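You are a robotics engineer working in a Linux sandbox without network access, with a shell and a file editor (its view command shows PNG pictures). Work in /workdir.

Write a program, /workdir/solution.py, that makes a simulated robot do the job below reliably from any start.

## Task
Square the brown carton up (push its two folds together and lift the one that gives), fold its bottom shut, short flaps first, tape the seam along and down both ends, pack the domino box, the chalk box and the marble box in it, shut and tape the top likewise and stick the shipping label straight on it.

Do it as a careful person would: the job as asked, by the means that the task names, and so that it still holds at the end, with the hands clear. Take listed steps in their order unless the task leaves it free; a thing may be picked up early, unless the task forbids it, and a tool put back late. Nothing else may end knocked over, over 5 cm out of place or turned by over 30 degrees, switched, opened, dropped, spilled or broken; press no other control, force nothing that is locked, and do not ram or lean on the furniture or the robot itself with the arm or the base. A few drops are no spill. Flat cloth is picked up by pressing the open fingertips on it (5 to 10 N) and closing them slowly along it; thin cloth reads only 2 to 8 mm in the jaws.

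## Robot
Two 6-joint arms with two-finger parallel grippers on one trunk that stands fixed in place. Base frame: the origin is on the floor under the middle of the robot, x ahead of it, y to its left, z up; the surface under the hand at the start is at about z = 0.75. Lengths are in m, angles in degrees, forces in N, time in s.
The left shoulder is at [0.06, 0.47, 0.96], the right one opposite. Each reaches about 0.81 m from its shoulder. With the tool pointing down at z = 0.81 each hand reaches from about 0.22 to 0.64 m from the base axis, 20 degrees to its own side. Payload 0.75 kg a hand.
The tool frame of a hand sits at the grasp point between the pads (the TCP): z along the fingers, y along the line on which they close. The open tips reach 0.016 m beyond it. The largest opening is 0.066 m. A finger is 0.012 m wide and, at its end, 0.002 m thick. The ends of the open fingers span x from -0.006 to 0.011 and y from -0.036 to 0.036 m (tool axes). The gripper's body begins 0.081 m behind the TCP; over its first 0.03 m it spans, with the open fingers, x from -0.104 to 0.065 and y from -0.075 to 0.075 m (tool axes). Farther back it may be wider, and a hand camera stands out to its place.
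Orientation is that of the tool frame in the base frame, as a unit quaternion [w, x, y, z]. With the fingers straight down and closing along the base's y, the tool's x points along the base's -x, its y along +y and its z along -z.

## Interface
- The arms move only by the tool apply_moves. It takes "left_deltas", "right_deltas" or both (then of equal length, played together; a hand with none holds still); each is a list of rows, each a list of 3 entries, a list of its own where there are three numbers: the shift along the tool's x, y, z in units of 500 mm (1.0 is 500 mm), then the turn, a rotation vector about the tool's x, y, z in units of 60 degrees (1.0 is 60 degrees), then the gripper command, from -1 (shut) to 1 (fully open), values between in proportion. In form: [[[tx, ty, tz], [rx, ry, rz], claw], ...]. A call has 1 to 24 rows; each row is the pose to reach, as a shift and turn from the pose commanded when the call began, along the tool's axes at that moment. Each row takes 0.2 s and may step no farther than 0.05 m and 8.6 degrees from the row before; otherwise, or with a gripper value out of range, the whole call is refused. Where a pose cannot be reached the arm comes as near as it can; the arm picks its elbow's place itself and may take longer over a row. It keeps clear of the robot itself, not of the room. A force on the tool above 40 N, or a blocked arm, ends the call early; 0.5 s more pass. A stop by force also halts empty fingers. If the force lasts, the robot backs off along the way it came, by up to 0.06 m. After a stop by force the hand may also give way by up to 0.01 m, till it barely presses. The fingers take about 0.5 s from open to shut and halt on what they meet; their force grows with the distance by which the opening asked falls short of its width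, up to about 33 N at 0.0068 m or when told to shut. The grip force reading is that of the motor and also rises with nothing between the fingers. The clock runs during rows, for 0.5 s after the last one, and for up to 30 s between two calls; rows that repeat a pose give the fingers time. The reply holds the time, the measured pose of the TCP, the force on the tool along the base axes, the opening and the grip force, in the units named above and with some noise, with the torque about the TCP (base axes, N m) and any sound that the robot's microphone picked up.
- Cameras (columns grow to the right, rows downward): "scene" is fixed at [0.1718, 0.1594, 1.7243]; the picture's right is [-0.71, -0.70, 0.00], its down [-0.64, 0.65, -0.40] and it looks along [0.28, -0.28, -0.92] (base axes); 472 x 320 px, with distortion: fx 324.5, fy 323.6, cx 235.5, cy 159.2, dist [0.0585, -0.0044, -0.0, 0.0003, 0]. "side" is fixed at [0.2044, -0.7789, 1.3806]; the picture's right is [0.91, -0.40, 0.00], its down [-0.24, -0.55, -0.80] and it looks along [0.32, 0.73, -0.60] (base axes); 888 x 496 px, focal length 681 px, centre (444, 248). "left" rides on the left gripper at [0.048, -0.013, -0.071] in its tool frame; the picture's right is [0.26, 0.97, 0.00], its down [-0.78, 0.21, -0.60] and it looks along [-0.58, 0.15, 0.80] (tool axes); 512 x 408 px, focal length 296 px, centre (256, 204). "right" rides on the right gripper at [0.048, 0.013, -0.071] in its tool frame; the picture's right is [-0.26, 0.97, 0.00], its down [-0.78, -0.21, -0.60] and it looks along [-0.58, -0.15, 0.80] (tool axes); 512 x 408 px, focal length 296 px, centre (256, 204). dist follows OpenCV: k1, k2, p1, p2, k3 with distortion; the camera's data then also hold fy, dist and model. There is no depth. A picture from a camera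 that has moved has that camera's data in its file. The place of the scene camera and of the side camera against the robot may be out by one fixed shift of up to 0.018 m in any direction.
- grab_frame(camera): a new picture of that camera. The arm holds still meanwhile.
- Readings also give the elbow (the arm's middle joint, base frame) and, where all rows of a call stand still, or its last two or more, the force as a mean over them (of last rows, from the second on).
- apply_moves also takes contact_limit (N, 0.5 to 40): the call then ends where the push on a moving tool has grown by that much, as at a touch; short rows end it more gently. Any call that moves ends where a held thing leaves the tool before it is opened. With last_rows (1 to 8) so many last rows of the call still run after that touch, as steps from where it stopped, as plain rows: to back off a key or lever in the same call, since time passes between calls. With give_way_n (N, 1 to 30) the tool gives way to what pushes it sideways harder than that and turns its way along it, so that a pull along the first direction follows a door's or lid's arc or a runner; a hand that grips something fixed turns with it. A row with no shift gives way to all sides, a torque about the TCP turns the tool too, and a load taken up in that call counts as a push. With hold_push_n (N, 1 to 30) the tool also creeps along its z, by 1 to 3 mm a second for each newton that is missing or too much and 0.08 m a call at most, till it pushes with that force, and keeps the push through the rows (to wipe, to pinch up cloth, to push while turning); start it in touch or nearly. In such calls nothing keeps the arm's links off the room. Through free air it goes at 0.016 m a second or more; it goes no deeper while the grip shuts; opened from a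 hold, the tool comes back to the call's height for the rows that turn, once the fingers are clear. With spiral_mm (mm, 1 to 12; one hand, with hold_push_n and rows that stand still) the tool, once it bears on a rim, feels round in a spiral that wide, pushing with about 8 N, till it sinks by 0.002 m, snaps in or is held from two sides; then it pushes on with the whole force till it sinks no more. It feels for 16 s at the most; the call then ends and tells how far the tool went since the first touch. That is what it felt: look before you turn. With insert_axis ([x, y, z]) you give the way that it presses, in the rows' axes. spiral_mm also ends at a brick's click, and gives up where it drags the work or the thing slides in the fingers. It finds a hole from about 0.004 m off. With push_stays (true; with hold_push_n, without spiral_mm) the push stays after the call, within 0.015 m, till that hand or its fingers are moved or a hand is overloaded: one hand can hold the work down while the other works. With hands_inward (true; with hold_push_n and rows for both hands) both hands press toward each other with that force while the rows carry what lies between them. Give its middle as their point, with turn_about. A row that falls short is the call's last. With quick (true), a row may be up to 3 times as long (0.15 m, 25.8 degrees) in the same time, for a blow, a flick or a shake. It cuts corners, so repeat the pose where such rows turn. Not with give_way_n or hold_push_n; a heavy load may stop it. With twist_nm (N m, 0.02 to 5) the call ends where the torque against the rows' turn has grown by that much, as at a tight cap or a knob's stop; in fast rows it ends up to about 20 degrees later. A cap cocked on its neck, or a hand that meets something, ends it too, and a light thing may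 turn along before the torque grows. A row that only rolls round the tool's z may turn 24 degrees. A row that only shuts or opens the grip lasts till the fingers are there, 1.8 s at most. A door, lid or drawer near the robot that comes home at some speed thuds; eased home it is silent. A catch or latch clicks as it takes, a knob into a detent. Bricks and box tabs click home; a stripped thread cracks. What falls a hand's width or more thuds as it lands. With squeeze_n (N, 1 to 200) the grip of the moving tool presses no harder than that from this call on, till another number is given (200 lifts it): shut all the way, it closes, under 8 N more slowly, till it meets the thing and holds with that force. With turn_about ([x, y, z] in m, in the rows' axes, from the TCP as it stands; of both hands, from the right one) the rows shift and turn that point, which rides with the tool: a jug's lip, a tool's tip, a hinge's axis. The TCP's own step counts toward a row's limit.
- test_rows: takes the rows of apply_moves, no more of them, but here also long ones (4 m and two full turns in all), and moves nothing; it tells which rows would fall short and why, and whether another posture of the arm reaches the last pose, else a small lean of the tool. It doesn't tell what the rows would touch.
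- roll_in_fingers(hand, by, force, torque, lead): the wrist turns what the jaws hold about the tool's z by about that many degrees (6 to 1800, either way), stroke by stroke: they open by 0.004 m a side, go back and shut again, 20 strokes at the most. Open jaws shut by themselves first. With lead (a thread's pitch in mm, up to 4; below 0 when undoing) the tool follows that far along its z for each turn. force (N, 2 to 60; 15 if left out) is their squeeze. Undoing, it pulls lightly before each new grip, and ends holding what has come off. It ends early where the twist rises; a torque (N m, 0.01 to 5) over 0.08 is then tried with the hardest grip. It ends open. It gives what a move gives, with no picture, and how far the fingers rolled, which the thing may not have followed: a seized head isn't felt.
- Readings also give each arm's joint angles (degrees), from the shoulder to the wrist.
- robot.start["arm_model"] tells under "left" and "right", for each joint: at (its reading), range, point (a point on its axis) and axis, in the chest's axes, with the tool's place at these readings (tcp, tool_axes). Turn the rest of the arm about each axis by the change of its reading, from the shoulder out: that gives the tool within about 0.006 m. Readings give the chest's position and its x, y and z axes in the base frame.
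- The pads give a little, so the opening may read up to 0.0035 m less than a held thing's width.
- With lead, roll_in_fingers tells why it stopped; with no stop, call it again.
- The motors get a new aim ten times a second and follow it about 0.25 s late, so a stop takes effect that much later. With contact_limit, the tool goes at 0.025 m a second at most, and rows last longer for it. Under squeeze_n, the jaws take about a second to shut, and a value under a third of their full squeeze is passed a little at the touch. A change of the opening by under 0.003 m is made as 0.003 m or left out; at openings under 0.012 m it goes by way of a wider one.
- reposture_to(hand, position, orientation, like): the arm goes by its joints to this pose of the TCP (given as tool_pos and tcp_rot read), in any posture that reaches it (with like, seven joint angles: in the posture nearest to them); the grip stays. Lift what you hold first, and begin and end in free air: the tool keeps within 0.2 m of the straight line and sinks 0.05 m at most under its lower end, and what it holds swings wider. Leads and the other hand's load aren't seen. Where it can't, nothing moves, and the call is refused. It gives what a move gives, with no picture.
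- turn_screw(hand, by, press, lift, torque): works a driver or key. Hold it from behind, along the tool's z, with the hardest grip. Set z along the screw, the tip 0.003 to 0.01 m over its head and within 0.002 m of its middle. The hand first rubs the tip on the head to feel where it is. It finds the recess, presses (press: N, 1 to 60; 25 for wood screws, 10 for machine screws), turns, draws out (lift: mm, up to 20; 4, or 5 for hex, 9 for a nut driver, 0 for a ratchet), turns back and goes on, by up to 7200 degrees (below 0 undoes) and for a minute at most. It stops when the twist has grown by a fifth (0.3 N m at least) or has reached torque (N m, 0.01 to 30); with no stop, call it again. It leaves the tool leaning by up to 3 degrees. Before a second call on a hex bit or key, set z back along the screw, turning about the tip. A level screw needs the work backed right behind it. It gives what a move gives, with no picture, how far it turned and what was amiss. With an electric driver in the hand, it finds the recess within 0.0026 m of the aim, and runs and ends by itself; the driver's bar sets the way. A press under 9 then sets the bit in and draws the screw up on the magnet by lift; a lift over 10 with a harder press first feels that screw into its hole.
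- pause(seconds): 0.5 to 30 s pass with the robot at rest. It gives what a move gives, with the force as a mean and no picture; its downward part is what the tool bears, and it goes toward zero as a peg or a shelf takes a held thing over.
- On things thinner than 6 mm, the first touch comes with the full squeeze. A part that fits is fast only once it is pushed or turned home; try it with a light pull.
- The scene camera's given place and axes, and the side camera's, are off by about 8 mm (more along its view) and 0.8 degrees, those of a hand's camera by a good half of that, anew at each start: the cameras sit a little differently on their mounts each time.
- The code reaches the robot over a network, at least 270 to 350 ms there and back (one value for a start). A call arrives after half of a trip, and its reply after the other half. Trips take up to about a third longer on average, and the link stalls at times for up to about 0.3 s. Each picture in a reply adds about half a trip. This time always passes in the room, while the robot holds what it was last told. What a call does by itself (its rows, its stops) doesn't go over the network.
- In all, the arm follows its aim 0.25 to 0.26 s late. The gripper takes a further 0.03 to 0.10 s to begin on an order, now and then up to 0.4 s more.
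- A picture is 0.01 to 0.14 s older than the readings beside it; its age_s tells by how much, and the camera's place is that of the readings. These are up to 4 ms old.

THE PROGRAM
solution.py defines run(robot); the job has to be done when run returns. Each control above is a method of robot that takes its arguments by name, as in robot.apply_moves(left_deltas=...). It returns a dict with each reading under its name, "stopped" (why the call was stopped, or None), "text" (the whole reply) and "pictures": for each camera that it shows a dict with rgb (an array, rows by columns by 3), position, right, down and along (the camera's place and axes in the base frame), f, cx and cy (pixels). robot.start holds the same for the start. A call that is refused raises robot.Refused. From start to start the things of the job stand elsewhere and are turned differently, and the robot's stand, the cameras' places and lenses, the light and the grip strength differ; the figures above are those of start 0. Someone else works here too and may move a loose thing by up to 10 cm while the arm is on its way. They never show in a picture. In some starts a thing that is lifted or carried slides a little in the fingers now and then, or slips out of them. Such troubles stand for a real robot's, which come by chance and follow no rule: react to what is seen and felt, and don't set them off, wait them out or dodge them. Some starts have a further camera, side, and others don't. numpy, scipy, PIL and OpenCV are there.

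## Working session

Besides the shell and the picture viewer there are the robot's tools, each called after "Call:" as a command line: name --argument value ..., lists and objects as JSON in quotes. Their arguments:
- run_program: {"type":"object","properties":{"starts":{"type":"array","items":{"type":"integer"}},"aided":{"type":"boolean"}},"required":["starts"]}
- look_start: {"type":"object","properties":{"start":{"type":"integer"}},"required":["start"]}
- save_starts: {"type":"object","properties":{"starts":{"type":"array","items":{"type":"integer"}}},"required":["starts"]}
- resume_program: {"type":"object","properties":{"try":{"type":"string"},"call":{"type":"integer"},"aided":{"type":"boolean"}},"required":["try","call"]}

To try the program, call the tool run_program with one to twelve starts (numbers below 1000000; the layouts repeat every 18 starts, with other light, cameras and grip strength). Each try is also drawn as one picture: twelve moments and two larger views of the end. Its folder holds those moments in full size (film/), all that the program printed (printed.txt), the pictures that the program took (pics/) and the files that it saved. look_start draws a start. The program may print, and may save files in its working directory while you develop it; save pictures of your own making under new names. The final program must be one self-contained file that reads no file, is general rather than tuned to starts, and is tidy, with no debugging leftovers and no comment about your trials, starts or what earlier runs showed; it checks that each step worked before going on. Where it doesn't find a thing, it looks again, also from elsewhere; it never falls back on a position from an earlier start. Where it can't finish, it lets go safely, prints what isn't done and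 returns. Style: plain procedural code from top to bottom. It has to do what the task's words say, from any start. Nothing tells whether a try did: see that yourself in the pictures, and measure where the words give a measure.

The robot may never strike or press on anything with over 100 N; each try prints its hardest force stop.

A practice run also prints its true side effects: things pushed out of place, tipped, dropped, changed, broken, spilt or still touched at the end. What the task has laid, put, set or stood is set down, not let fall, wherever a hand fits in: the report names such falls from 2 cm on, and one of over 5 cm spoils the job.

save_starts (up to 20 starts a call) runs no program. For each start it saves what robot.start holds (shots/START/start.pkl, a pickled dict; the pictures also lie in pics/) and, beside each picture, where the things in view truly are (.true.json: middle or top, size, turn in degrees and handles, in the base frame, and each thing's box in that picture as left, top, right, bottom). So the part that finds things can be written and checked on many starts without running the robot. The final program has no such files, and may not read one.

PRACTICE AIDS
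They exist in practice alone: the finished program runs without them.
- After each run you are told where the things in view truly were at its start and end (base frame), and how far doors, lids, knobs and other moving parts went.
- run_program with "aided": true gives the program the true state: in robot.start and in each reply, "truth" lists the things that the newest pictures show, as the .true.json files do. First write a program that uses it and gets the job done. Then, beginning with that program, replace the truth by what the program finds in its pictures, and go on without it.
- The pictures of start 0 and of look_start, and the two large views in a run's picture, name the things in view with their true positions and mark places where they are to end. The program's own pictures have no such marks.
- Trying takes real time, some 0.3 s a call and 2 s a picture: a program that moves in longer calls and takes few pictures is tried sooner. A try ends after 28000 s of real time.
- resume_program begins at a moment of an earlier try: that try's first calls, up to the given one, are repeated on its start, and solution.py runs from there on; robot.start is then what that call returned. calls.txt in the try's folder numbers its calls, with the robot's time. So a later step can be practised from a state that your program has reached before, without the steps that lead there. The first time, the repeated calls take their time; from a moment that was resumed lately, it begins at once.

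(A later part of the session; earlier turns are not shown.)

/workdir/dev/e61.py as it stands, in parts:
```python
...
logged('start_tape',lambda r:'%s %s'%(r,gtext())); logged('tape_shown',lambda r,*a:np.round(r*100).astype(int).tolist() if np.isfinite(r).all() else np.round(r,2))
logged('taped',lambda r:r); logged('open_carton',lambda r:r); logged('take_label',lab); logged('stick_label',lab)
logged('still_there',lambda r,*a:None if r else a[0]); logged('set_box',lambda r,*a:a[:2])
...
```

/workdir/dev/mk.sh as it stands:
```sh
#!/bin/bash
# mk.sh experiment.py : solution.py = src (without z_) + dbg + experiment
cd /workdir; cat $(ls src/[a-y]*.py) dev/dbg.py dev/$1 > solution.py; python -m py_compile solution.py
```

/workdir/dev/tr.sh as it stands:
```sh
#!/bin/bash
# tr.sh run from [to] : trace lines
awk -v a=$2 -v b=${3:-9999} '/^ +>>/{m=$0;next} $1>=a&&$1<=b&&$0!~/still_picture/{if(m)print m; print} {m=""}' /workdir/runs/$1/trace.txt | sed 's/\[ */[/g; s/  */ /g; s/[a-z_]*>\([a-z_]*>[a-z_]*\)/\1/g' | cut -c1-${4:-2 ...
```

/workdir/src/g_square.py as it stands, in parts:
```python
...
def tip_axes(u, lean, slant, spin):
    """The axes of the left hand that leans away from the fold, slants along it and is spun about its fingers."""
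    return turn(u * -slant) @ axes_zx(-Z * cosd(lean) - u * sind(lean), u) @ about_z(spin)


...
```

Call:
resume_program --try "077_start3" --call 97 --aided true

```text
start 3: the program ran to its end; ended at 316 s after 42 calls; force stops 0; side effects: parcel back bottom is still touched; parcel front bottom is still touched; picture: runs/080_start3/film.png
truly, at the start (base frame, m): domino box middle [0.393, 0.176, 0.773], turned -86.0 degrees; brown carton inside top [0.384, -0.052, 0.828], turned -98.0 degrees; chalk box middle [0.485, 0.162, 0.77], turned -79.0 degrees; marble box middle [0.477, 0.272, 0.778], turned -75.0 degrees; shipping label middle [0.606, 0.201, 0.831], turned -83.0 degrees; brown carton back bottom flap middle [0.32, -0.194, 0.761], turned to 0.0 degrees (shut 90.0, open 0.0); brown carton front bottom flap middle [0.341, -0.046, 0.752], turned to 0.0 degrees (shut 90.0, open 0.0); black packing board middle [0.503, 0.224, 0.753], turned -83.0 degrees; brown carton left bottom flap middle [0.349, -0.011, 0.758], turned to 0.0 degrees (shut 90.0, open 0.0); brown carton back wall middle [0.408, -0.206, 0.761], turned to 178.0 degrees (shut 90.0, open 0.0); brown carton right bottom flap middle [0.319, -0.229, 0.754], turned to -0.0 degrees (shut 90.0, open 0.0); brown carton left wall middle [0.433, -0.023, 0.758], turned to 2.0 degrees (shut 90.0, open 0.0); brown carton right wall middle [0.403, -0.241, 0.754], turned to 2.0 degrees (shut 90.0, open 0.0); label feeder middle [0.632, 0.204, 0.793], turned -83.0 degrees; brown carton back top flap middle [0.496, -0.218, 0.761], turned to 0.0 degrees (shut 90.0, open 0.0); brown carton front top flap middle [0.517, -0.07, 0.752], turned to 0.0 degrees (shut 90.0, open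 0.0)
truly, at the end (base frame, m): brown carton middle [0.422, -0.086, 0.876], turned 158.0 degrees; domino box middle [0.393, 0.176, 0.773], turned -86.0 degrees; brown carton inside top [0.394, -0.157, 0.921], turned 158.0 degrees; chalk box middle [0.485, 0.162, 0.77], turned -79.0 degrees; marble box middle [0.477, 0.272, 0.778], turned -75.0 degrees; shipping label middle [0.606, 0.201, 0.831], turned -83.0 degrees; brown carton right bottom flap middle [0.322, -0.13, 0.923], turned to 90.0 degrees (shut 90.0, open 0.0); brown carton left bottom flap middle [0.46, -0.182, 0.923], turned to 90.0 degrees (shut 90.0, open 0.0); brown carton front bottom flap middle [0.408, -0.122, 0.927], turned to 90.3 degrees (shut 90.0, open 0.0); brown carton back bottom flap middle [0.373, -0.191, 0.927], turned to 90.3 degrees (shut 90.0, open 0.0); brown carton right wall middle [0.287, -0.114, 0.876], turned to 87.4 degrees (shut 90.0, open 0.0); brown carton back wall middle [0.359, -0.226, 0.876], turned to 92.6 degrees (shut 90.0, open 0.0); brown carton left wall middle [0.494, -0.198, 0.876], turned to 87.4 degrees (shut 90.0, open 0.0); brown carton right top flap middle [0.287, -0.114, 0.792], turned to -0.0 degrees (shut 90.0, open 0.0); brown carton front top flap middle [0.422, -0.087, 0.788], turned to 1.6 degrees (shut 90.0, open 0.0); brown carton back top flap middle [0.359, -0.225, 0.788], turned to 1.8 degrees (shut 90.0, open 0.0)
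truly, parts that move: brown carton back bottom flap turns from 90 (shut) to 0 (open) degrees: 0 at the start, -1.5 to 90.3 on the way, 90.3 at the end; brown carton front bottom flap turns from 90 (shut) to 0 (open) degrees: 0 at the start, -1.5 to 90.3 on the way, 90.3 at the end; brown carton left bottom flap turns from 90 (shut) to 0 (open) degrees: 0 at the start, 0 to 109.8 on the way, 90 at the end; brown carton back wall turns from 90 (shut) to 0 (open) degrees: 178 at the start, 92.6 to 178 on the way, 92.6 at the end; brown carton right bottom flap turns from 90 (shut) to 0 (open) degrees: -0 at the start, -0 to 90 on the way, 90 at the end; brown carton left wall turns from 90 (shut) to 0 (open) degrees: 2 at the start, 2 to 87.4 on the way, 87.4 at the end; brown carton right wall turns from 90 (shut) to 0 (open) degrees: 2 at the start, 2 to 87.4 on the way, 87.4 at the end; brown carton back top flap turns from 90 (shut) to 0 (open) degrees: 0 at the start, -1.5 to 3.6 on the way, 1.8 at the end
```

```bash
cd /workdir; bash dev/tr.sh 080_start3 98 107 200; cut -c1-220 runs/080_start3/log.txt; bash dev/mk.sh e62.py
```

```text
98 t=226 g>fold_short_flapsapproach>travel R [497 -185 1039] e[-2 -2 -2] F[-10 -5 -3] g65.9 | C[404 -155 876] y-21.4 up[0 -90 0] th82 
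99 t=229 g>fold_short_flapsapproach>travel L [257 -82 1044] e[-2 1 0] F[-1 11 -3] g36.0 | C[404 -155 876] y-21.4 up[0 -90 0] th82 
100 t=230 g>fold_short_flaps L [291 -95 1003] e[0 1 -1] F[-3 12 -2] g36.0 R [499 -182 999] e[0 1 -2] F[10 6 3] g65.9 | C[404 -155 876] y-21.4 up[0 -90 0] th82 
101 t=236 g>fold_short_flaps>sweep L [343 -116 953] e[5 0 15] F[6 -13 5] g13.0 R [437 -159 952] e[0 0 7] F[2 0 6] g65.9 | C[401 -157 876] y-22.8 up[0 -90 0] th87 ft=3 lbo=93 rbo=77
102 t=237 g>fold_short_flaps>sweep L [340 -114 948] e[2 1 10] F[6 -13 5] g13.0 R [438 -159 942] e[1 -1 -2] F[3 1 6] g65.9 | C[401 -157 876] y-22.8 up[0 -90 0] th87 ft=3 lbo=103 rbo=83
103 t=239 g>fold_short_flaps R [419 -150 938] e[2 -1 1] F[9 4 3] g65.9 | C[400 -157 876] y-22.8 up[0 -90 0] th87 ft=2 lbo=103 rbo=83
104 t=242 g>fold_short_flaps R [402 -149 919] e[3 -4 -1] F[11 5 4] g65.5 | C[391 -158 876] y-23.0 up[0 -90 0] th87 lbo=110 rbo=88
105 t=244 g>fold_short_flaps>shift L [270 -88 1028] e[-3 0 0] F[1 -8 -1] g10.8 | C[390 -157 876] y-22.9 up[0 -90 0] th87 lbo=110 rbo=88
106 t=246 g>fold_long_flapsfold_long_flap>approach>travel L [275 -123 1046] e[1 1 1] F[2 -10 -1] g0.0 | C[390 -157 876] y-22.9 up[0 -90 0] th87 lbo=110 rbo=88
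107 t=248 g>fold_long_flapsfold_long_flap>approachtravel>reposture | C[389 -157 876] y-22.9 up[0 -90 0] th87 lbo=110 rbo=88
105 fold_short_flaps [ 404 -160  879] [-23   0   0  98  90  90   0  -1] C[ 390 -157  876] y-22.9 up[  0 -90   0] th87 lbo=110 rbo=88
139 fold_long_flaps [ 404 -160  879] [-23   0   0  98  90  90  90  90] C[ 391 -156  876] y-21.8 up[  0 -90   0] th87 babo=90 fbo=90 lbo=90 rbo=90
```

Call:
resume_program --try "077_start0" --call 38 --aided true

```text
start 0: the program ran to its end; ended at 326 s after 117 calls; force stops 0; side effects: parcel left bottom is still touched; parcel right bottom is still touched; picture: runs/081_start0/film.png
truly, at the start (base frame, m): brown carton middle [0.44, -0.107, 0.752], turned -120.0 degrees; domino box middle [0.322, 0.154, 0.773], turned -97.0 degrees; brown carton inside top [0.402, -0.085, 0.828], turned -120.0 degrees; chalk box middle [0.41, 0.123, 0.77], turned -90.0 degrees; marble box middle [0.423, 0.232, 0.778], turned -86.0 degrees; shipping label middle [0.537, 0.139, 0.831], turned -94.0 degrees; black packing board middle [0.439, 0.181, 0.753], turned -94.0 degrees; brown carton front bottom flap middle [0.363, -0.063, 0.752], turned to 0.0 degrees (shut 90.0, open 0.0); label feeder middle [0.563, 0.137, 0.793], turned -94.0 degrees; brown carton left bottom flap middle [0.384, -0.035, 0.758], turned to 0.0 degrees (shut 90.0, open 0.0); brown carton back bottom flap middle [0.289, -0.193, 0.761], turned to 0.0 degrees (shut 90.0, open 0.0); brown carton left wall middle [0.458, -0.077, 0.758], turned to 2.0 degrees (shut 90.0, open 0.0); brown carton back wall middle [0.366, -0.237, 0.761], turned to 178.0 degrees (shut 90.0, open 0.0); brown carton right bottom flap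 middle [0.275, -0.226, 0.754], turned to -0.0 degrees (shut 90.0, open 0.0); brown carton right wall middle [0.348, -0.268, 0.754], turned to 2.0 degrees (shut 90.0, open 0.0); brown carton left top flap middle [0.531, -0.119, 0.758], turned to 0.0 degrees (shut 90.0, open 0.0)
truly, at the end (base frame, m): brown carton middle [0.353, -0.214, 0.876], turned -23.0 degrees; domino box middle [0.323, 0.157, 0.773], turned -97.0 degrees; brown carton inside top [0.382, -0.143, 0.921], turned -23.0 degrees; chalk box middle [0.411, 0.126, 0.77], turned -90.0 degrees; marble box middle [0.424, 0.235, 0.778], turned -86.0 degrees; shipping label middle [0.537, 0.142, 0.831], turned -94.0 degrees; brown carton left bottom flap middle [0.314, -0.116, 0.913], turned to 105.5 degrees (shut 90.0, open 0.0); brown carton back wall middle [0.416, -0.074, 0.876], turned to 91.8 degrees (shut 90.0, open 0.0); brown carton right bottom flap middle [0.454, -0.172, 0.911], turned to 109.0 degrees (shut 90.0, open 0.0); brown carton back bottom flap middle [0.416, -0.073, 0.965], turned to -1.4 degrees (shut 90.0, open 0.0); brown carton front bottom flap middle [0.352, -0.215, 0.965], turned to -1.3 degrees (shut 90.0, open 0.0); brown carton left wall middle [0.281, -0.101, 0.876], turned to 88.2 degrees (shut 90.0, open 0.0); brown carton right wall middle [0.487, -0.187, 0.876], turned to 88.2 degrees (shut 90.0, open 0.0); brown carton back top flap middle [0.415, -0.074, 0.788], turned to 1.0 degrees (shut 90.0, open 0.0); brown carton front top flap middle [0.353, -0.214, 0.788], turned to 0.3 degrees (shut 90.0, open 0.0); brown carton left top flap middle [0.281, -0.101, 0.792], turned to 0.0 degrees (shut 90.0, open 0.0)
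truly, parts that move: brown carton front bottom flap turns from 90 (shut) to 0 (open) degrees: 0 at the start, -2.5 to 0.6 on the way, -1.3 at the end; brown carton left bottom flap turns from 90 (shut) to 0 (open) degrees: 0 at the start, 0 to 105.7 on the way, 105.5 at the end; brown carton back bottom flap turns from 90 (shut) to 0 (open) degrees: 0 at the start, -1.4 to 0.1 on the way, -1.4 at the end; brown carton left wall turns from 90 (shut) to 0 (open) degrees: 2 at the start, 2 to 135 on the way, 88.2 at the end; brown carton back wall turns from 90 (shut) to 0 (open) degrees: 178 at the start, 45 to 178 on the way, 91.8 at the end; brown carton right bottom flap turns from 90 (shut) to 0 (open) degrees: -0 at the start, -0 to 109.1 on the way, 109 at the end; brown carton right wall turns from 90 (shut) to 0 (open) degrees: 2 at the start, 2 to 135 on the way, 88.2 at the end; brown carton left top flap turns from 90 (shut) to 0 (open) degrees: 0 at the start, 0 to 0 on the way, 0 at the end
```

```bash
cd /workdir; cut -c1-220 runs/081_start0/log.txt; bash dev/tr.sh 081_start0 45 90 200 | grep -v look | sed 's/g>square_up[a-z>_]*//'
```

```text
53 folds_give (False, (0.025, 11, 24, -15))
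56 open_carton TypeError('<lambda>() takes 1 positional argument but 2 were given')
62 see_carton [ 403 -173  756] [59  0 90  3  0  0  0  0] C[ 409 -165  756] y60.0 up[ 0  0 90] th2 
77 folds_give (False, (0.025, 9, 12, -30))
80 open_carton TypeError('<lambda>() takes 1 positional argument but 2 were given')
86 see_carton [ 409 -166  754] [58  0 90  3  0  0  0  0] C[ 415 -159  756] y59.8 up[ 0  0 90] th2 
102 folds_give (True, (0.025, 8, 36, -30))
109 open_carton TypeError('<lambda>() takes 1 positional argument but 2 were given')
115 see_carton [ 422 -220  824] [91  0 90 79  0  0  0  0] C[ 425 -215  827] y-88.7 up[ 0  0 90] th80 
124 overbend [ 415 -208  828] [92  0 90 90  0  0  0  0] C[ 423 -199  829] y-89.4 up[ 0  0 90] th92 
130 see_carton [ 419 -206  824] [90  0 90 91  0  0  0  0] C[ 423 -199  829] y-89.4 up[ 0  0 90] th92 
130 square_up [ 419 -206  824] [90  0 90 91  0  0  0  0] C[ 423 -199  829] y-89.4 up[ 0  0 90] th92 
147 see_carton [ 387 -152  874] [-22   0   0  94   1  -2  -1   1] C[ 393 -146  876] y-21.7 up[  0 -90   0] th85 
147 stand_carton [ 387 -152  874] [-22   0   0  94   1  -2  -1   1] C[ 393 -146  876] y-21.7 up[  0 -90   0] th85 
147 stand_on_flaps [ 387 -152  874] [-22   0   0  94   1  -2  -1   1] C[ 393 -146  876] y-21.7 up[  0 -90   0] th85 
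155 fold_short_flaps [ 387 -152  874] [-22   0   0  94  90  90  -1   1] C[ 384 -144  876] y-22.5 up[  0 -90   0] th88 lbo=106 rbo=109
45 t=72  L [468 11 775] e[-1 3 -3] F[1 0 2] g0.0 R [275 -340 784] e[3 1 3] F[1 0 2] g29.9 | C[403 -172 756] y60.2 up[0 0 90] th2 
46 t=75  L [468 10 764] e[-1 2 -2] F[-13 13 13] g0.0 R [275 -339 769] e[2 2 1] F[2 0 3] g29.9 | C[403 -172 756] y60.2 up[0 0 90] th2 
47 t=77  L [471 10 764] e[2 2 -2] F[-3 7 3] g0.0 R [283 -325 773] e[1 0 1] F[-6 -6 2] g29.9 | C[409 -165 756] y59.4 up[0 0 90] th2 
48 t=79  L [471 12 764] e[2 4 -2] F[12 -1 -2] g0.0 R [283 -324 775] e[1 1 -1] F[-2 -5 -6] g30.3 | C[408 -163 757] y59.5 up[0 0 90] th2 
49 t=80  L [470 12 764] e[1 4 -1] F[5 10 -3] g0.0 R [283 -324 778] e[0 0 -3] F[-5 -11 -7] g30.3 | C[408 -163 758] y59.6 up[-1 0 89] th2 
50 t=82  L [472 12 765] e[3 4 0] F[3 18 -2] g0.0 R [283 -323 780] e[0 0 -4] F[-8 -14 -6] g30.3 | C[409 -163 760] y59.4 up[-1 0 89] th2 
51 t=83  L [473 12 766] e[4 4 0] F[7 19 0] g0.0 R [284 -323 784] e[1 1 -2] F[-11 -18 -7] g30.3 | C[410 -163 762] y59.4 up[-1 0 89] th2 
52 t=86  L [479 16 766] e[10 8 1] F[8 21 0] g0.0 R [290 -318 803] e[6 3 -1] F[-10 -20 -5] g30.3 | C[416 -159 772] y59.3 up[-4 0 86] th2 
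53 t=88  L [478 17 764] e[9 9 -2] F[8 17 1] g0.0 R [290 -314 819] e[2 1 -2] F[-10 -18 -4] g30.3 | C[415 -156 779] y59.1 up[-7 0 83] th2 
54 t=90  L [473 13 764] e[4 5 -2] F[3 5 1] g0.0 R [285 -323 773] e[3 2 3] F[-2 -3 7] g29.9 | C[411 -162 756] y59.8 up[0 0 90] th2 
55 t=91  L [473 12 776] e[0 -3 5] F[7 -8 -4] g0.0 R [280 -329 777] e[2 2 1] F[4 4 -4] g29.9 | C[409 -165 756] y60.0 up[0 0 90] th2 
56 t=93  L [472 7 841] e[3 -1 5] F[0 0 -3] g0.0 R [273 -342 838] e[1 -1 -1] F[-1 0 -5] g29.9 | C[409 -165 756] y60.0 up[0 0 90] th2 
63 t=116  L [478 10 836] e[-2 1 -1] F[-9 9 -2] g0.0 | C[409 -165 756] y60.0 up[0 0 90] th2 
64 t=119  R [278 -334 841] e[3 0 2] F[-4 -3 0] g29.9 | C[409 -165 756] y60.0 up[0 0 90] th2 
69 t=125  L [477 15 776] e[1 3 -3] F[1 -1 2] g0.0 R [279 -332 781] e[3 2 1] F[1 2 4] g29.9 | C[409 -165 756] y60.0 up[0 0 90] th2 
70 t=127  L [475 16 765] e[-1 3 -2] F[-9 11 14] g0.0 R [277 -334 770] e[1 0 1] F[0 0 3] g29.9 | C[409 -165 756] y60.0 up[0 0 90] th2 
71 t=130  L [477 15 764] e[1 2 -2] F[-3 7 8] g0.0 R [285 -318 772] e[-1 -1 0] F[-10 -9 7] g29.9 | C[413 -160 756] y59.2 up[0 0 90] th2 
72 t=131  L [478 16 764] e[2 4 -3] F[13 -2 0] g0.0 R [287 -317 774] e[1 0 -2] F[-6 -9 -6] g29.9 | C[415 -158 757] y59.3 up[0 0 90] th2 
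73 t=133  L [480 16 765] e[3 4 -2] F[13 4 -3] g0.0 R [288 -316 779] e[1 0 -2] F[-3 -10 -6] g29.9 | C[416 -158 759] y59.3 up[-1 0 89] th2 
74 t=134  L [480 16 766] e[4 4 0] F[14 7 -3] g0.0 R [288 -316 781] e[2 0 -3] F[-6 -13 -5] g29.9 | C[416 -158 762] y59.2 up[-1 0 89] th2 
75 t=136  L [481 17 765] e[5 4 -2] F[18 7 -4] g0.0 R [288 -316 782] e[1 0 -4] F[-11 -20 -6] g29.9 | C[416 -158 761] y59.2 up[-1 0 89] th2 
76 t=138  L [481 17 766] e[5 5 -1] F[11 16 -6] g0.0 R [291 -315 802] e[2 -2 -2] F[-14 -25 -4] g29.9 | C[418 -157 772] y59.4 up[-4 0 86] th2 
77 t=141  L [481 18 768] e[5 5 1] F[7 16 -6] g0.0 R [293 -314 817] e[2 -6 -4] F[-12 -25 -4] g29.9 | C[419 -156 780] y59.6 up[-6 0 84] th2 fbo=-2
78 t=143  L [481 16 769] e[5 4 2] F[8 -1 -1] g0.0 R [289 -317 771] e[3 1 1] F[-2 -3 3] g29.9 | C[417 -158 757] y59.2 up[1 0 89] th2 
79 t=144  L [481 19 776] e[1 -1 4] F[10 -9 -4] g0.0 R [283 -322 775] e[2 2 0] F[4 4 -5] g29.9 | C[415 -159 756] y59.8 up[0 0 90] th2 
80 t=146  L [479 12 842] e[2 0 6] F[3 -2 -4] g0.0 R [277 -335 839] e[1 -1 1] F[1 1 -5] g29.9 | C[415 -159 756] y59.8 up[0 0 90] th2 
87 t=169  L [482 19 831] e[0 1 -3] F[2 -1 3] g0.0 | C[415 -159 756] y59.8 up[0 0 90] th2 
88 t=172  R [282 -327 840] e[2 0 2] F[-5 -3 0] g29.9 | C[415 -159 756] y59.8 up[0 0 90] th2 
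```

```bash
cd /workdir
sed -i "s/logged('open_carton',lambda r:r)/logged('open_carton',cstate); logged('folds_give',lambda r,x,plan:(r,plan[1])); logged('overbend',cstate)/" dev/full.py
bash dev/tr.sh 081_start0 102 124 200 | grep -v look | sed 's/g>square_up[a-z>_]*//'; bash dev/tr.sh 081_start0 150 155 200; for r in "077_start1 110 114" "077_start1 394 398"; do bash dev/tr.sh $r 200 | sed 's/close[a-z_>]*//'; done
cat > dev/q3.py <<'E'
exec(open('/workdir/dev/u.py').read())
tip=np.array(list(product((-0.003,0.008),(-0.002,0.002),[0]))); up=np.array(list(product((-0.01,0.013),(-0.01,0.01),[-0.019])))
for slant in (0,12,24,36):
  for spin in (-30,-15,0,15,30,45,60,90):
    o=[]
    for lean in (12,16,20,24,28,32):
        R=tip_axes(X,lean,slant,spin); a=tip@R.T; b=up@R.T
        k=np.lexsort((a[:,2],np.round(a[:,0],4)))[0]; c=a[k,2]-a[:,2].min(); j=b[:,0].argmin()
        o.append('%d:%.1f/%+3.0f'%(lean,c*1000,np.degrees(np.arctan2(a[k,0]-b[j,0],b[j,2]-a[k,2]))))
    print(slant,'%3d'%spin,'  '.join(o))
E
python dev/q3.py
```

```text
102 t=195  L [480 25 763] e[2 4 -2] F[12 6 -7] g0.0 R [306 -300 837] e[4 -5 1] F[-13 -25 5] g29.9 | C[430 -147 788] y61.2 up[0 0 90] th28 
103 t=200  L [397 -61 765] e[2 1 -3] F[-1 6 1] g0.0 R [395 -319 917] e[0 3 0] F[-6 -8 11] g29.9 | C[432 -187 832] y-89.9 up[2 0 88] th85 
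104 t=202  L [396 -51 793] e[1 -1 4] F[5 -6 -5] g0.0 | C[432 -186 828] y-89.9 up[0 0 90] th82 
105 t=204  L [395 19 960] e[0 0 1] F[4 -5 -1] g0.0 | C[432 -186 828] y-89.9 up[0 0 90] th82 
106 t=207  R [389 -225 889] e[-6 7 -8] F[-4 -4 3] g29.9 | C[424 -149 812] y-89.0 up[0 0 90] th128 
107 t=212  | C[424 -149 812] y-89.0 up[0 0 90] th129 
108 t=215  R [396 -391 909] e[1 2 0] F[8 4 -1] g29.9 | C[425 -215 827] y-88.8 up[0 0 90] th80 
109 t=217  R [395 -394 978] e[0 -1 -1] F[0 -1 -5] g29.9 | C[425 -215 827] y-88.8 up[0 0 90] th80 
116 t=231  R [425 -344 973] e[-1 0 1] F[-8 0 -2] g40.1 | C[425 -215 827] y-88.7 up[0 0 90] th80 
119 t=234  R [424 -348 923] e[2 -1 2] F[1 0 3] g40.1 | C[425 -215 827] y-88.8 up[0 0 90] th80 
120 t=236  R [423 -342 914] e[1 -1 1] F[2 -1 4] g40.1 | C[425 -215 827] y-88.8 up[0 0 90] th80 
121 t=240  R [419 -212 870] e[1 -5 4] F[-10 -10 19] g40.1 | C[424 -148 806] y-89.3 up[0 0 90] th135 
122 t=249  | C[425 -146 806] y-89.0 up[0 0 90] th135 
123 t=253  R [423 -320 921] e[2 1 0] F[7 2 -1] g40.1 | C[423 -199 829] y-89.3 up[0 0 90] th92 
124 t=254  R [420 -321 980] e[-1 -1 -2] F[0 1 -4] g40.1 | C[423 -199 829] y-89.4 up[0 0 90] th92 
150 t=312 g>fold_short_flaps L [277 -90 996] e[1 0 -2] F[-2 8 0] g35.7 R [484 -176 995] e[0 0 0] F[9 5 1] g66.0 | C[393 -146 876] y-21.7 up[0 -90 0] th85 
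151 t=318 g>fold_short_flaps>sweep L [328 -108 935] e[6 1 3] F[5 -6 5] g13.3 R [422 -151 948] e[1 1 9] F[-1 -1 8] g65.6 | C[389 -144 876] y-22.8 up[0 -90 0] th87 bat=2 lbo=94 rbo=93
152 t=320 g>fold_short_flaps>sweep L [325 -106 926] e[4 3 -7] F[5 -10 2] g13.3 R [421 -151 938] e[0 1 -1] F[1 1 6] g66.0 | C[387 -144 876] y-22.8 up[0 -90 0] th88 bat=2 lbo=105 rbo=105
153 t=322 g>fold_short_flaps R [402 -142 932] e[2 -1 1] F[9 3 3] g66.0 | C[385 -145 876] y-22.8 up[0 -90 0] th88 lbo=105 rbo=106
154 t=324 g>fold_short_flaps R [383 -140 911] e[0 -2 -3] F[8 4 2] g66.0 | C[385 -145 876] y-22.8 up[0 -90 0] th88 lbo=106 rbo=109
155 t=325 g>fold_short_flaps>shift L [256 -82 1026] e[-1 0 4] F[1 -10 1] g10.9 | C[384 -144 876] y-22.5 up[0 -90 0] th88 lbo=106 rbo=109
110 t=240  L [270 -82 992] e[-1 0 0] F[-1 -2 3] g0.0 R [486 -170 997] e[0 0 2] F[10 5 3] g65.9 | C[390 -145 876] y-21.6 up[0 -90 0] th84 
111 t=245  L [327 -104 939] e[4 -1 6] F[1 -2 7] g0.0 R [424 -148 945] e[2 -1 6] F[-3 -1 5] g65.9 | C[388 -152 876] y-19.2 up[0 -90 0] th88 bat=3 lbo=92 r
112 t=247  L [323 -102 929] e[0 0 -4] F[2 -7 6] g0.0 R [424 -149 939] e[2 -2 0] F[2 1 5] g65.9 | C[388 -152 876] y-19.2 up[0 -90 0] th88 bat=3 lbo=107 rb
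113 t=248  R [402 -138 932] e[0 -1 0] F[8 5 2] g65.9 | C[385 -152 876] y-18.8 up[0 -90 0] th88 lbo=107 rbo=102
114 t=250  R [384 -135 912] e[-1 -1 -3] F[7 6 1] g65.8 | C[385 -151 876] y-18.8 up[0 -90 0] th88 lbo=108 rbo=103
394 t=869  L [274 -93 916] e[-1 1 -1] F[0 0 3] g0.3 R [491 -176 922] e[0 2 0] F[1 0 3] g65.9 | C[393 -153 802] y-20.0 up[0 90 0] th88 babo=90 bat=-26 ft=-30 lbo=
395 t=875  L [332 -113 864] e[4 0 5] F[1 -2 6] g0.3 R [426 -156 872] e[-2 0 6] F[-6 -2 3] g65.9 | C[393 -153 802] y-20.0 up[0 90 0] th88 babo=90 bat=-26 ft=
396 t=876  L [328 -113 858] e[0 0 -1] F[2 -2 5] g0.3 R [428 -156 863] e[0 0 -2] F[-3 0 4] g65.9 | C[393 -153 802] y-20.0 up[0 90 0] th88 babo=90 bat=-26 ft=
397 t=878  R [409 -146 859] e[2 0 1] F[8 5 0] g65.9 | C[393 -153 802] y-19.9 up[0 90 0] th88 babo=90 bat=-26 fbo=90 ft=-30 lt=104 rbo=90 rt=102
398 t=880  R [389 -144 838] e[-1 0 -3] F[7 5 0] g65.8 | C[393 -153 802] y-19.9 up[0 90 0] th88 babo=90 bat=-26 fbo=90 ft=-30 lbo=90 lt=104 rbo=90 rt=105
0 -30 12:2.4/+16  16:3.2/+12  20:3.9/ +8  24:4.7/ +4  28:5.4/ -0  32:6.1/ -4
0 -15 12:2.4/+13  16:3.2/ +9  20:4.0/ +5  24:4.7/ +1  28:5.5/ -3  32:6.2/ -7
0   0 12:2.3/ +8  16:3.0/ +4  20:3.8/ +0  24:4.5/ -4  28:5.2/ -8  32:5.8/-12
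0  15 12:2.4/+13  16:3.2/ +9  20:4.0/ +5  24:4.7/ +1  28:5.5/ -3  32:6.2/ -7
0  30 12:2.4/+16  16:3.2/+12  20:3.9/ +8  24:4.7/ +4  28:5.4/ -0  32:6.1/ -4
0  45 12:2.2/+17  16:2.9/+13  20:3.6/ +9  24:4.3/ +5  28:5.0/ +1  32:5.6/ -3
0  60 12:1.9/+17  16:2.5/+13  20:3.1/ +9  24:3.6/ +5  28:4.2/ +1  32:4.8/ -3
0  90 12:0.8/+11  16:1.1/ +7  20:1.4/ +3  24:1.6/ -1  28:1.9/ -5  32:2.1/ -9
12 -30 12:3.1/+17  16:3.7/+13  20:4.3/ +8  24:5.0/ +4  28:5.7/ -0  32:6.4/ -4
12 -15 12:2.8/+14  16:3.5/+10  20:4.1/ +5  24:4.8/ +1  28:5.5/ -3  32:6.1/ -8
12   0 12:2.2/ +9  16:3.0/ +5  20:3.7/ +0  24:4.4/ -4  28:5.1/ -9  32:5.7/-13
12  15 12:2.6/+12  16:3.4/ +9  20:4.1/ +5  24:4.9/ +1  28:5.6/ -3  32:6.3/ -7
12  30 12:1.9/+16  16:2.7/+12  20:3.4/ +8  24:4.2/ +4  28:4.9/ -0  32:5.6/ -4
12  45 12:1.2/+17  16:1.8/+13  20:2.5/ +9  24:3.2/ +5  28:3.8/ +1  32:4.5/ -3
12  60 12:1.1/+17  16:1.3/+13  20:1.6/ +9  24:2.0/ +5  28:2.6/ +1  32:3.1/ -3
12  90 12:0.8/+12  16:1.1/ +8  20:1.3/ +3  24:1.6/ -1  28:1.8/ -6  32:2.1/-10
24 -30 12:4.0/+19  16:4.6/+14  20:5.2/ +9  24:5.8/ +5  28:6.3/ -0  32:6.8/ -5
24 -15 12:3.2/+16  16:3.8/+11  20:4.5/ +6  24:5.1/ +1  28:5.7/ -4  32:6.3/ -9
24   0 12:2.1/+11  16:2.8/ +6  20:3.4/ +0  24:4.1/ -5  28:4.7/-10  32:5.3/-16
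24  15 12:2.6/+13  16:3.3/ +9  20:4.1/ +5  24:4.7/ +1  28:5.4/ -3  32:6.1/ -7
24  30 12:1.8/+16  16:2.1/+12  20:2.8/ +8  24:3.5/ +4  28:4.1/ -0  32:4.8/ -4
24  45 12:1.7/+18  16:1.9/+14  20:2.0/+10  24:2.2/ +6  28:2.5/ +1  32:3.1/ -3
24  60 12:1.5/+19  16:1.7/+15  20:1.9/+10  24:2.1/ +5  28:2.3/ +1  32:2.5/ -4
24  90 12:0.8/+14  16:1.0/ +9  20:1.2/ +4  24:1.5/ -2  28:1.7/ -7  32:1.9/-12
36 -30 12:4.8/+22  16:5.4/+16  20:5.9/+11  24:6.4/ +5  28:6.9/ -0  32:7.3/ -6
36 -15 12:3.5/+20  16:4.0/+14  20:4.6/ +8  24:5.2/ +1  28:5.7/ -5  32:6.2/-11
36   0 12:1.9/+14  16:2.5/ +7  20:3.0/ +0  24:3.6/ -7  28:4.2/-13  32:4.7/-20
36  15 12:2.6/+13  16:3.2/ +9  20:3.8/ +5  24:4.4/ +1  28:5.0/ -3  32:5.6/ -7
36  30 12:2.4/+17  16:2.5/+13  20:2.6/ +9  24:2.7/ +4  28:3.2/ -0  32:3.7/ -5
36  45 12:2.1/+20  16:2.3/+16  20:2.4/+11  24:2.6/ +6  28:2.7/ +1  32:2.9/ -3
36  60 12:1.8/+22  16:1.9/+17  20:2.1/+12  24:2.3/ +6  28:2.5/ +1  32:2.7/ -4
36  90 12:0.7/+18  16:0.9/+11  20:1.1/ +5  24:1.3/ -2  28:1.5/ -8  32:1.7/-15
```

```bash
cd /workdir && wc -l src/*.py && cat dev/mk.sh
```

```text
  373 src/a_base.py
  166 src/b_calib.py
  180 src/c_room.py
  202 src/d_vision.py
   97 src/e_things.py
  148 src/f_look.py
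  185 src/g_square.py
  139 src/h_turn.py
  159 src/i_fold.py
  200 src/j_tape.py
  150 src/k_pack.py
   74 src/l_label.py
   21 src/y_job.py
 2094 total
#!/bin/bash
# mk.sh experiment.py : solution.py = src (without z_) + dbg + experiment
cd /workdir; cat $(ls src/[a-y]*.py) dev/dbg.py dev/$1 > solution.py; python -m py_compile solution.py
```

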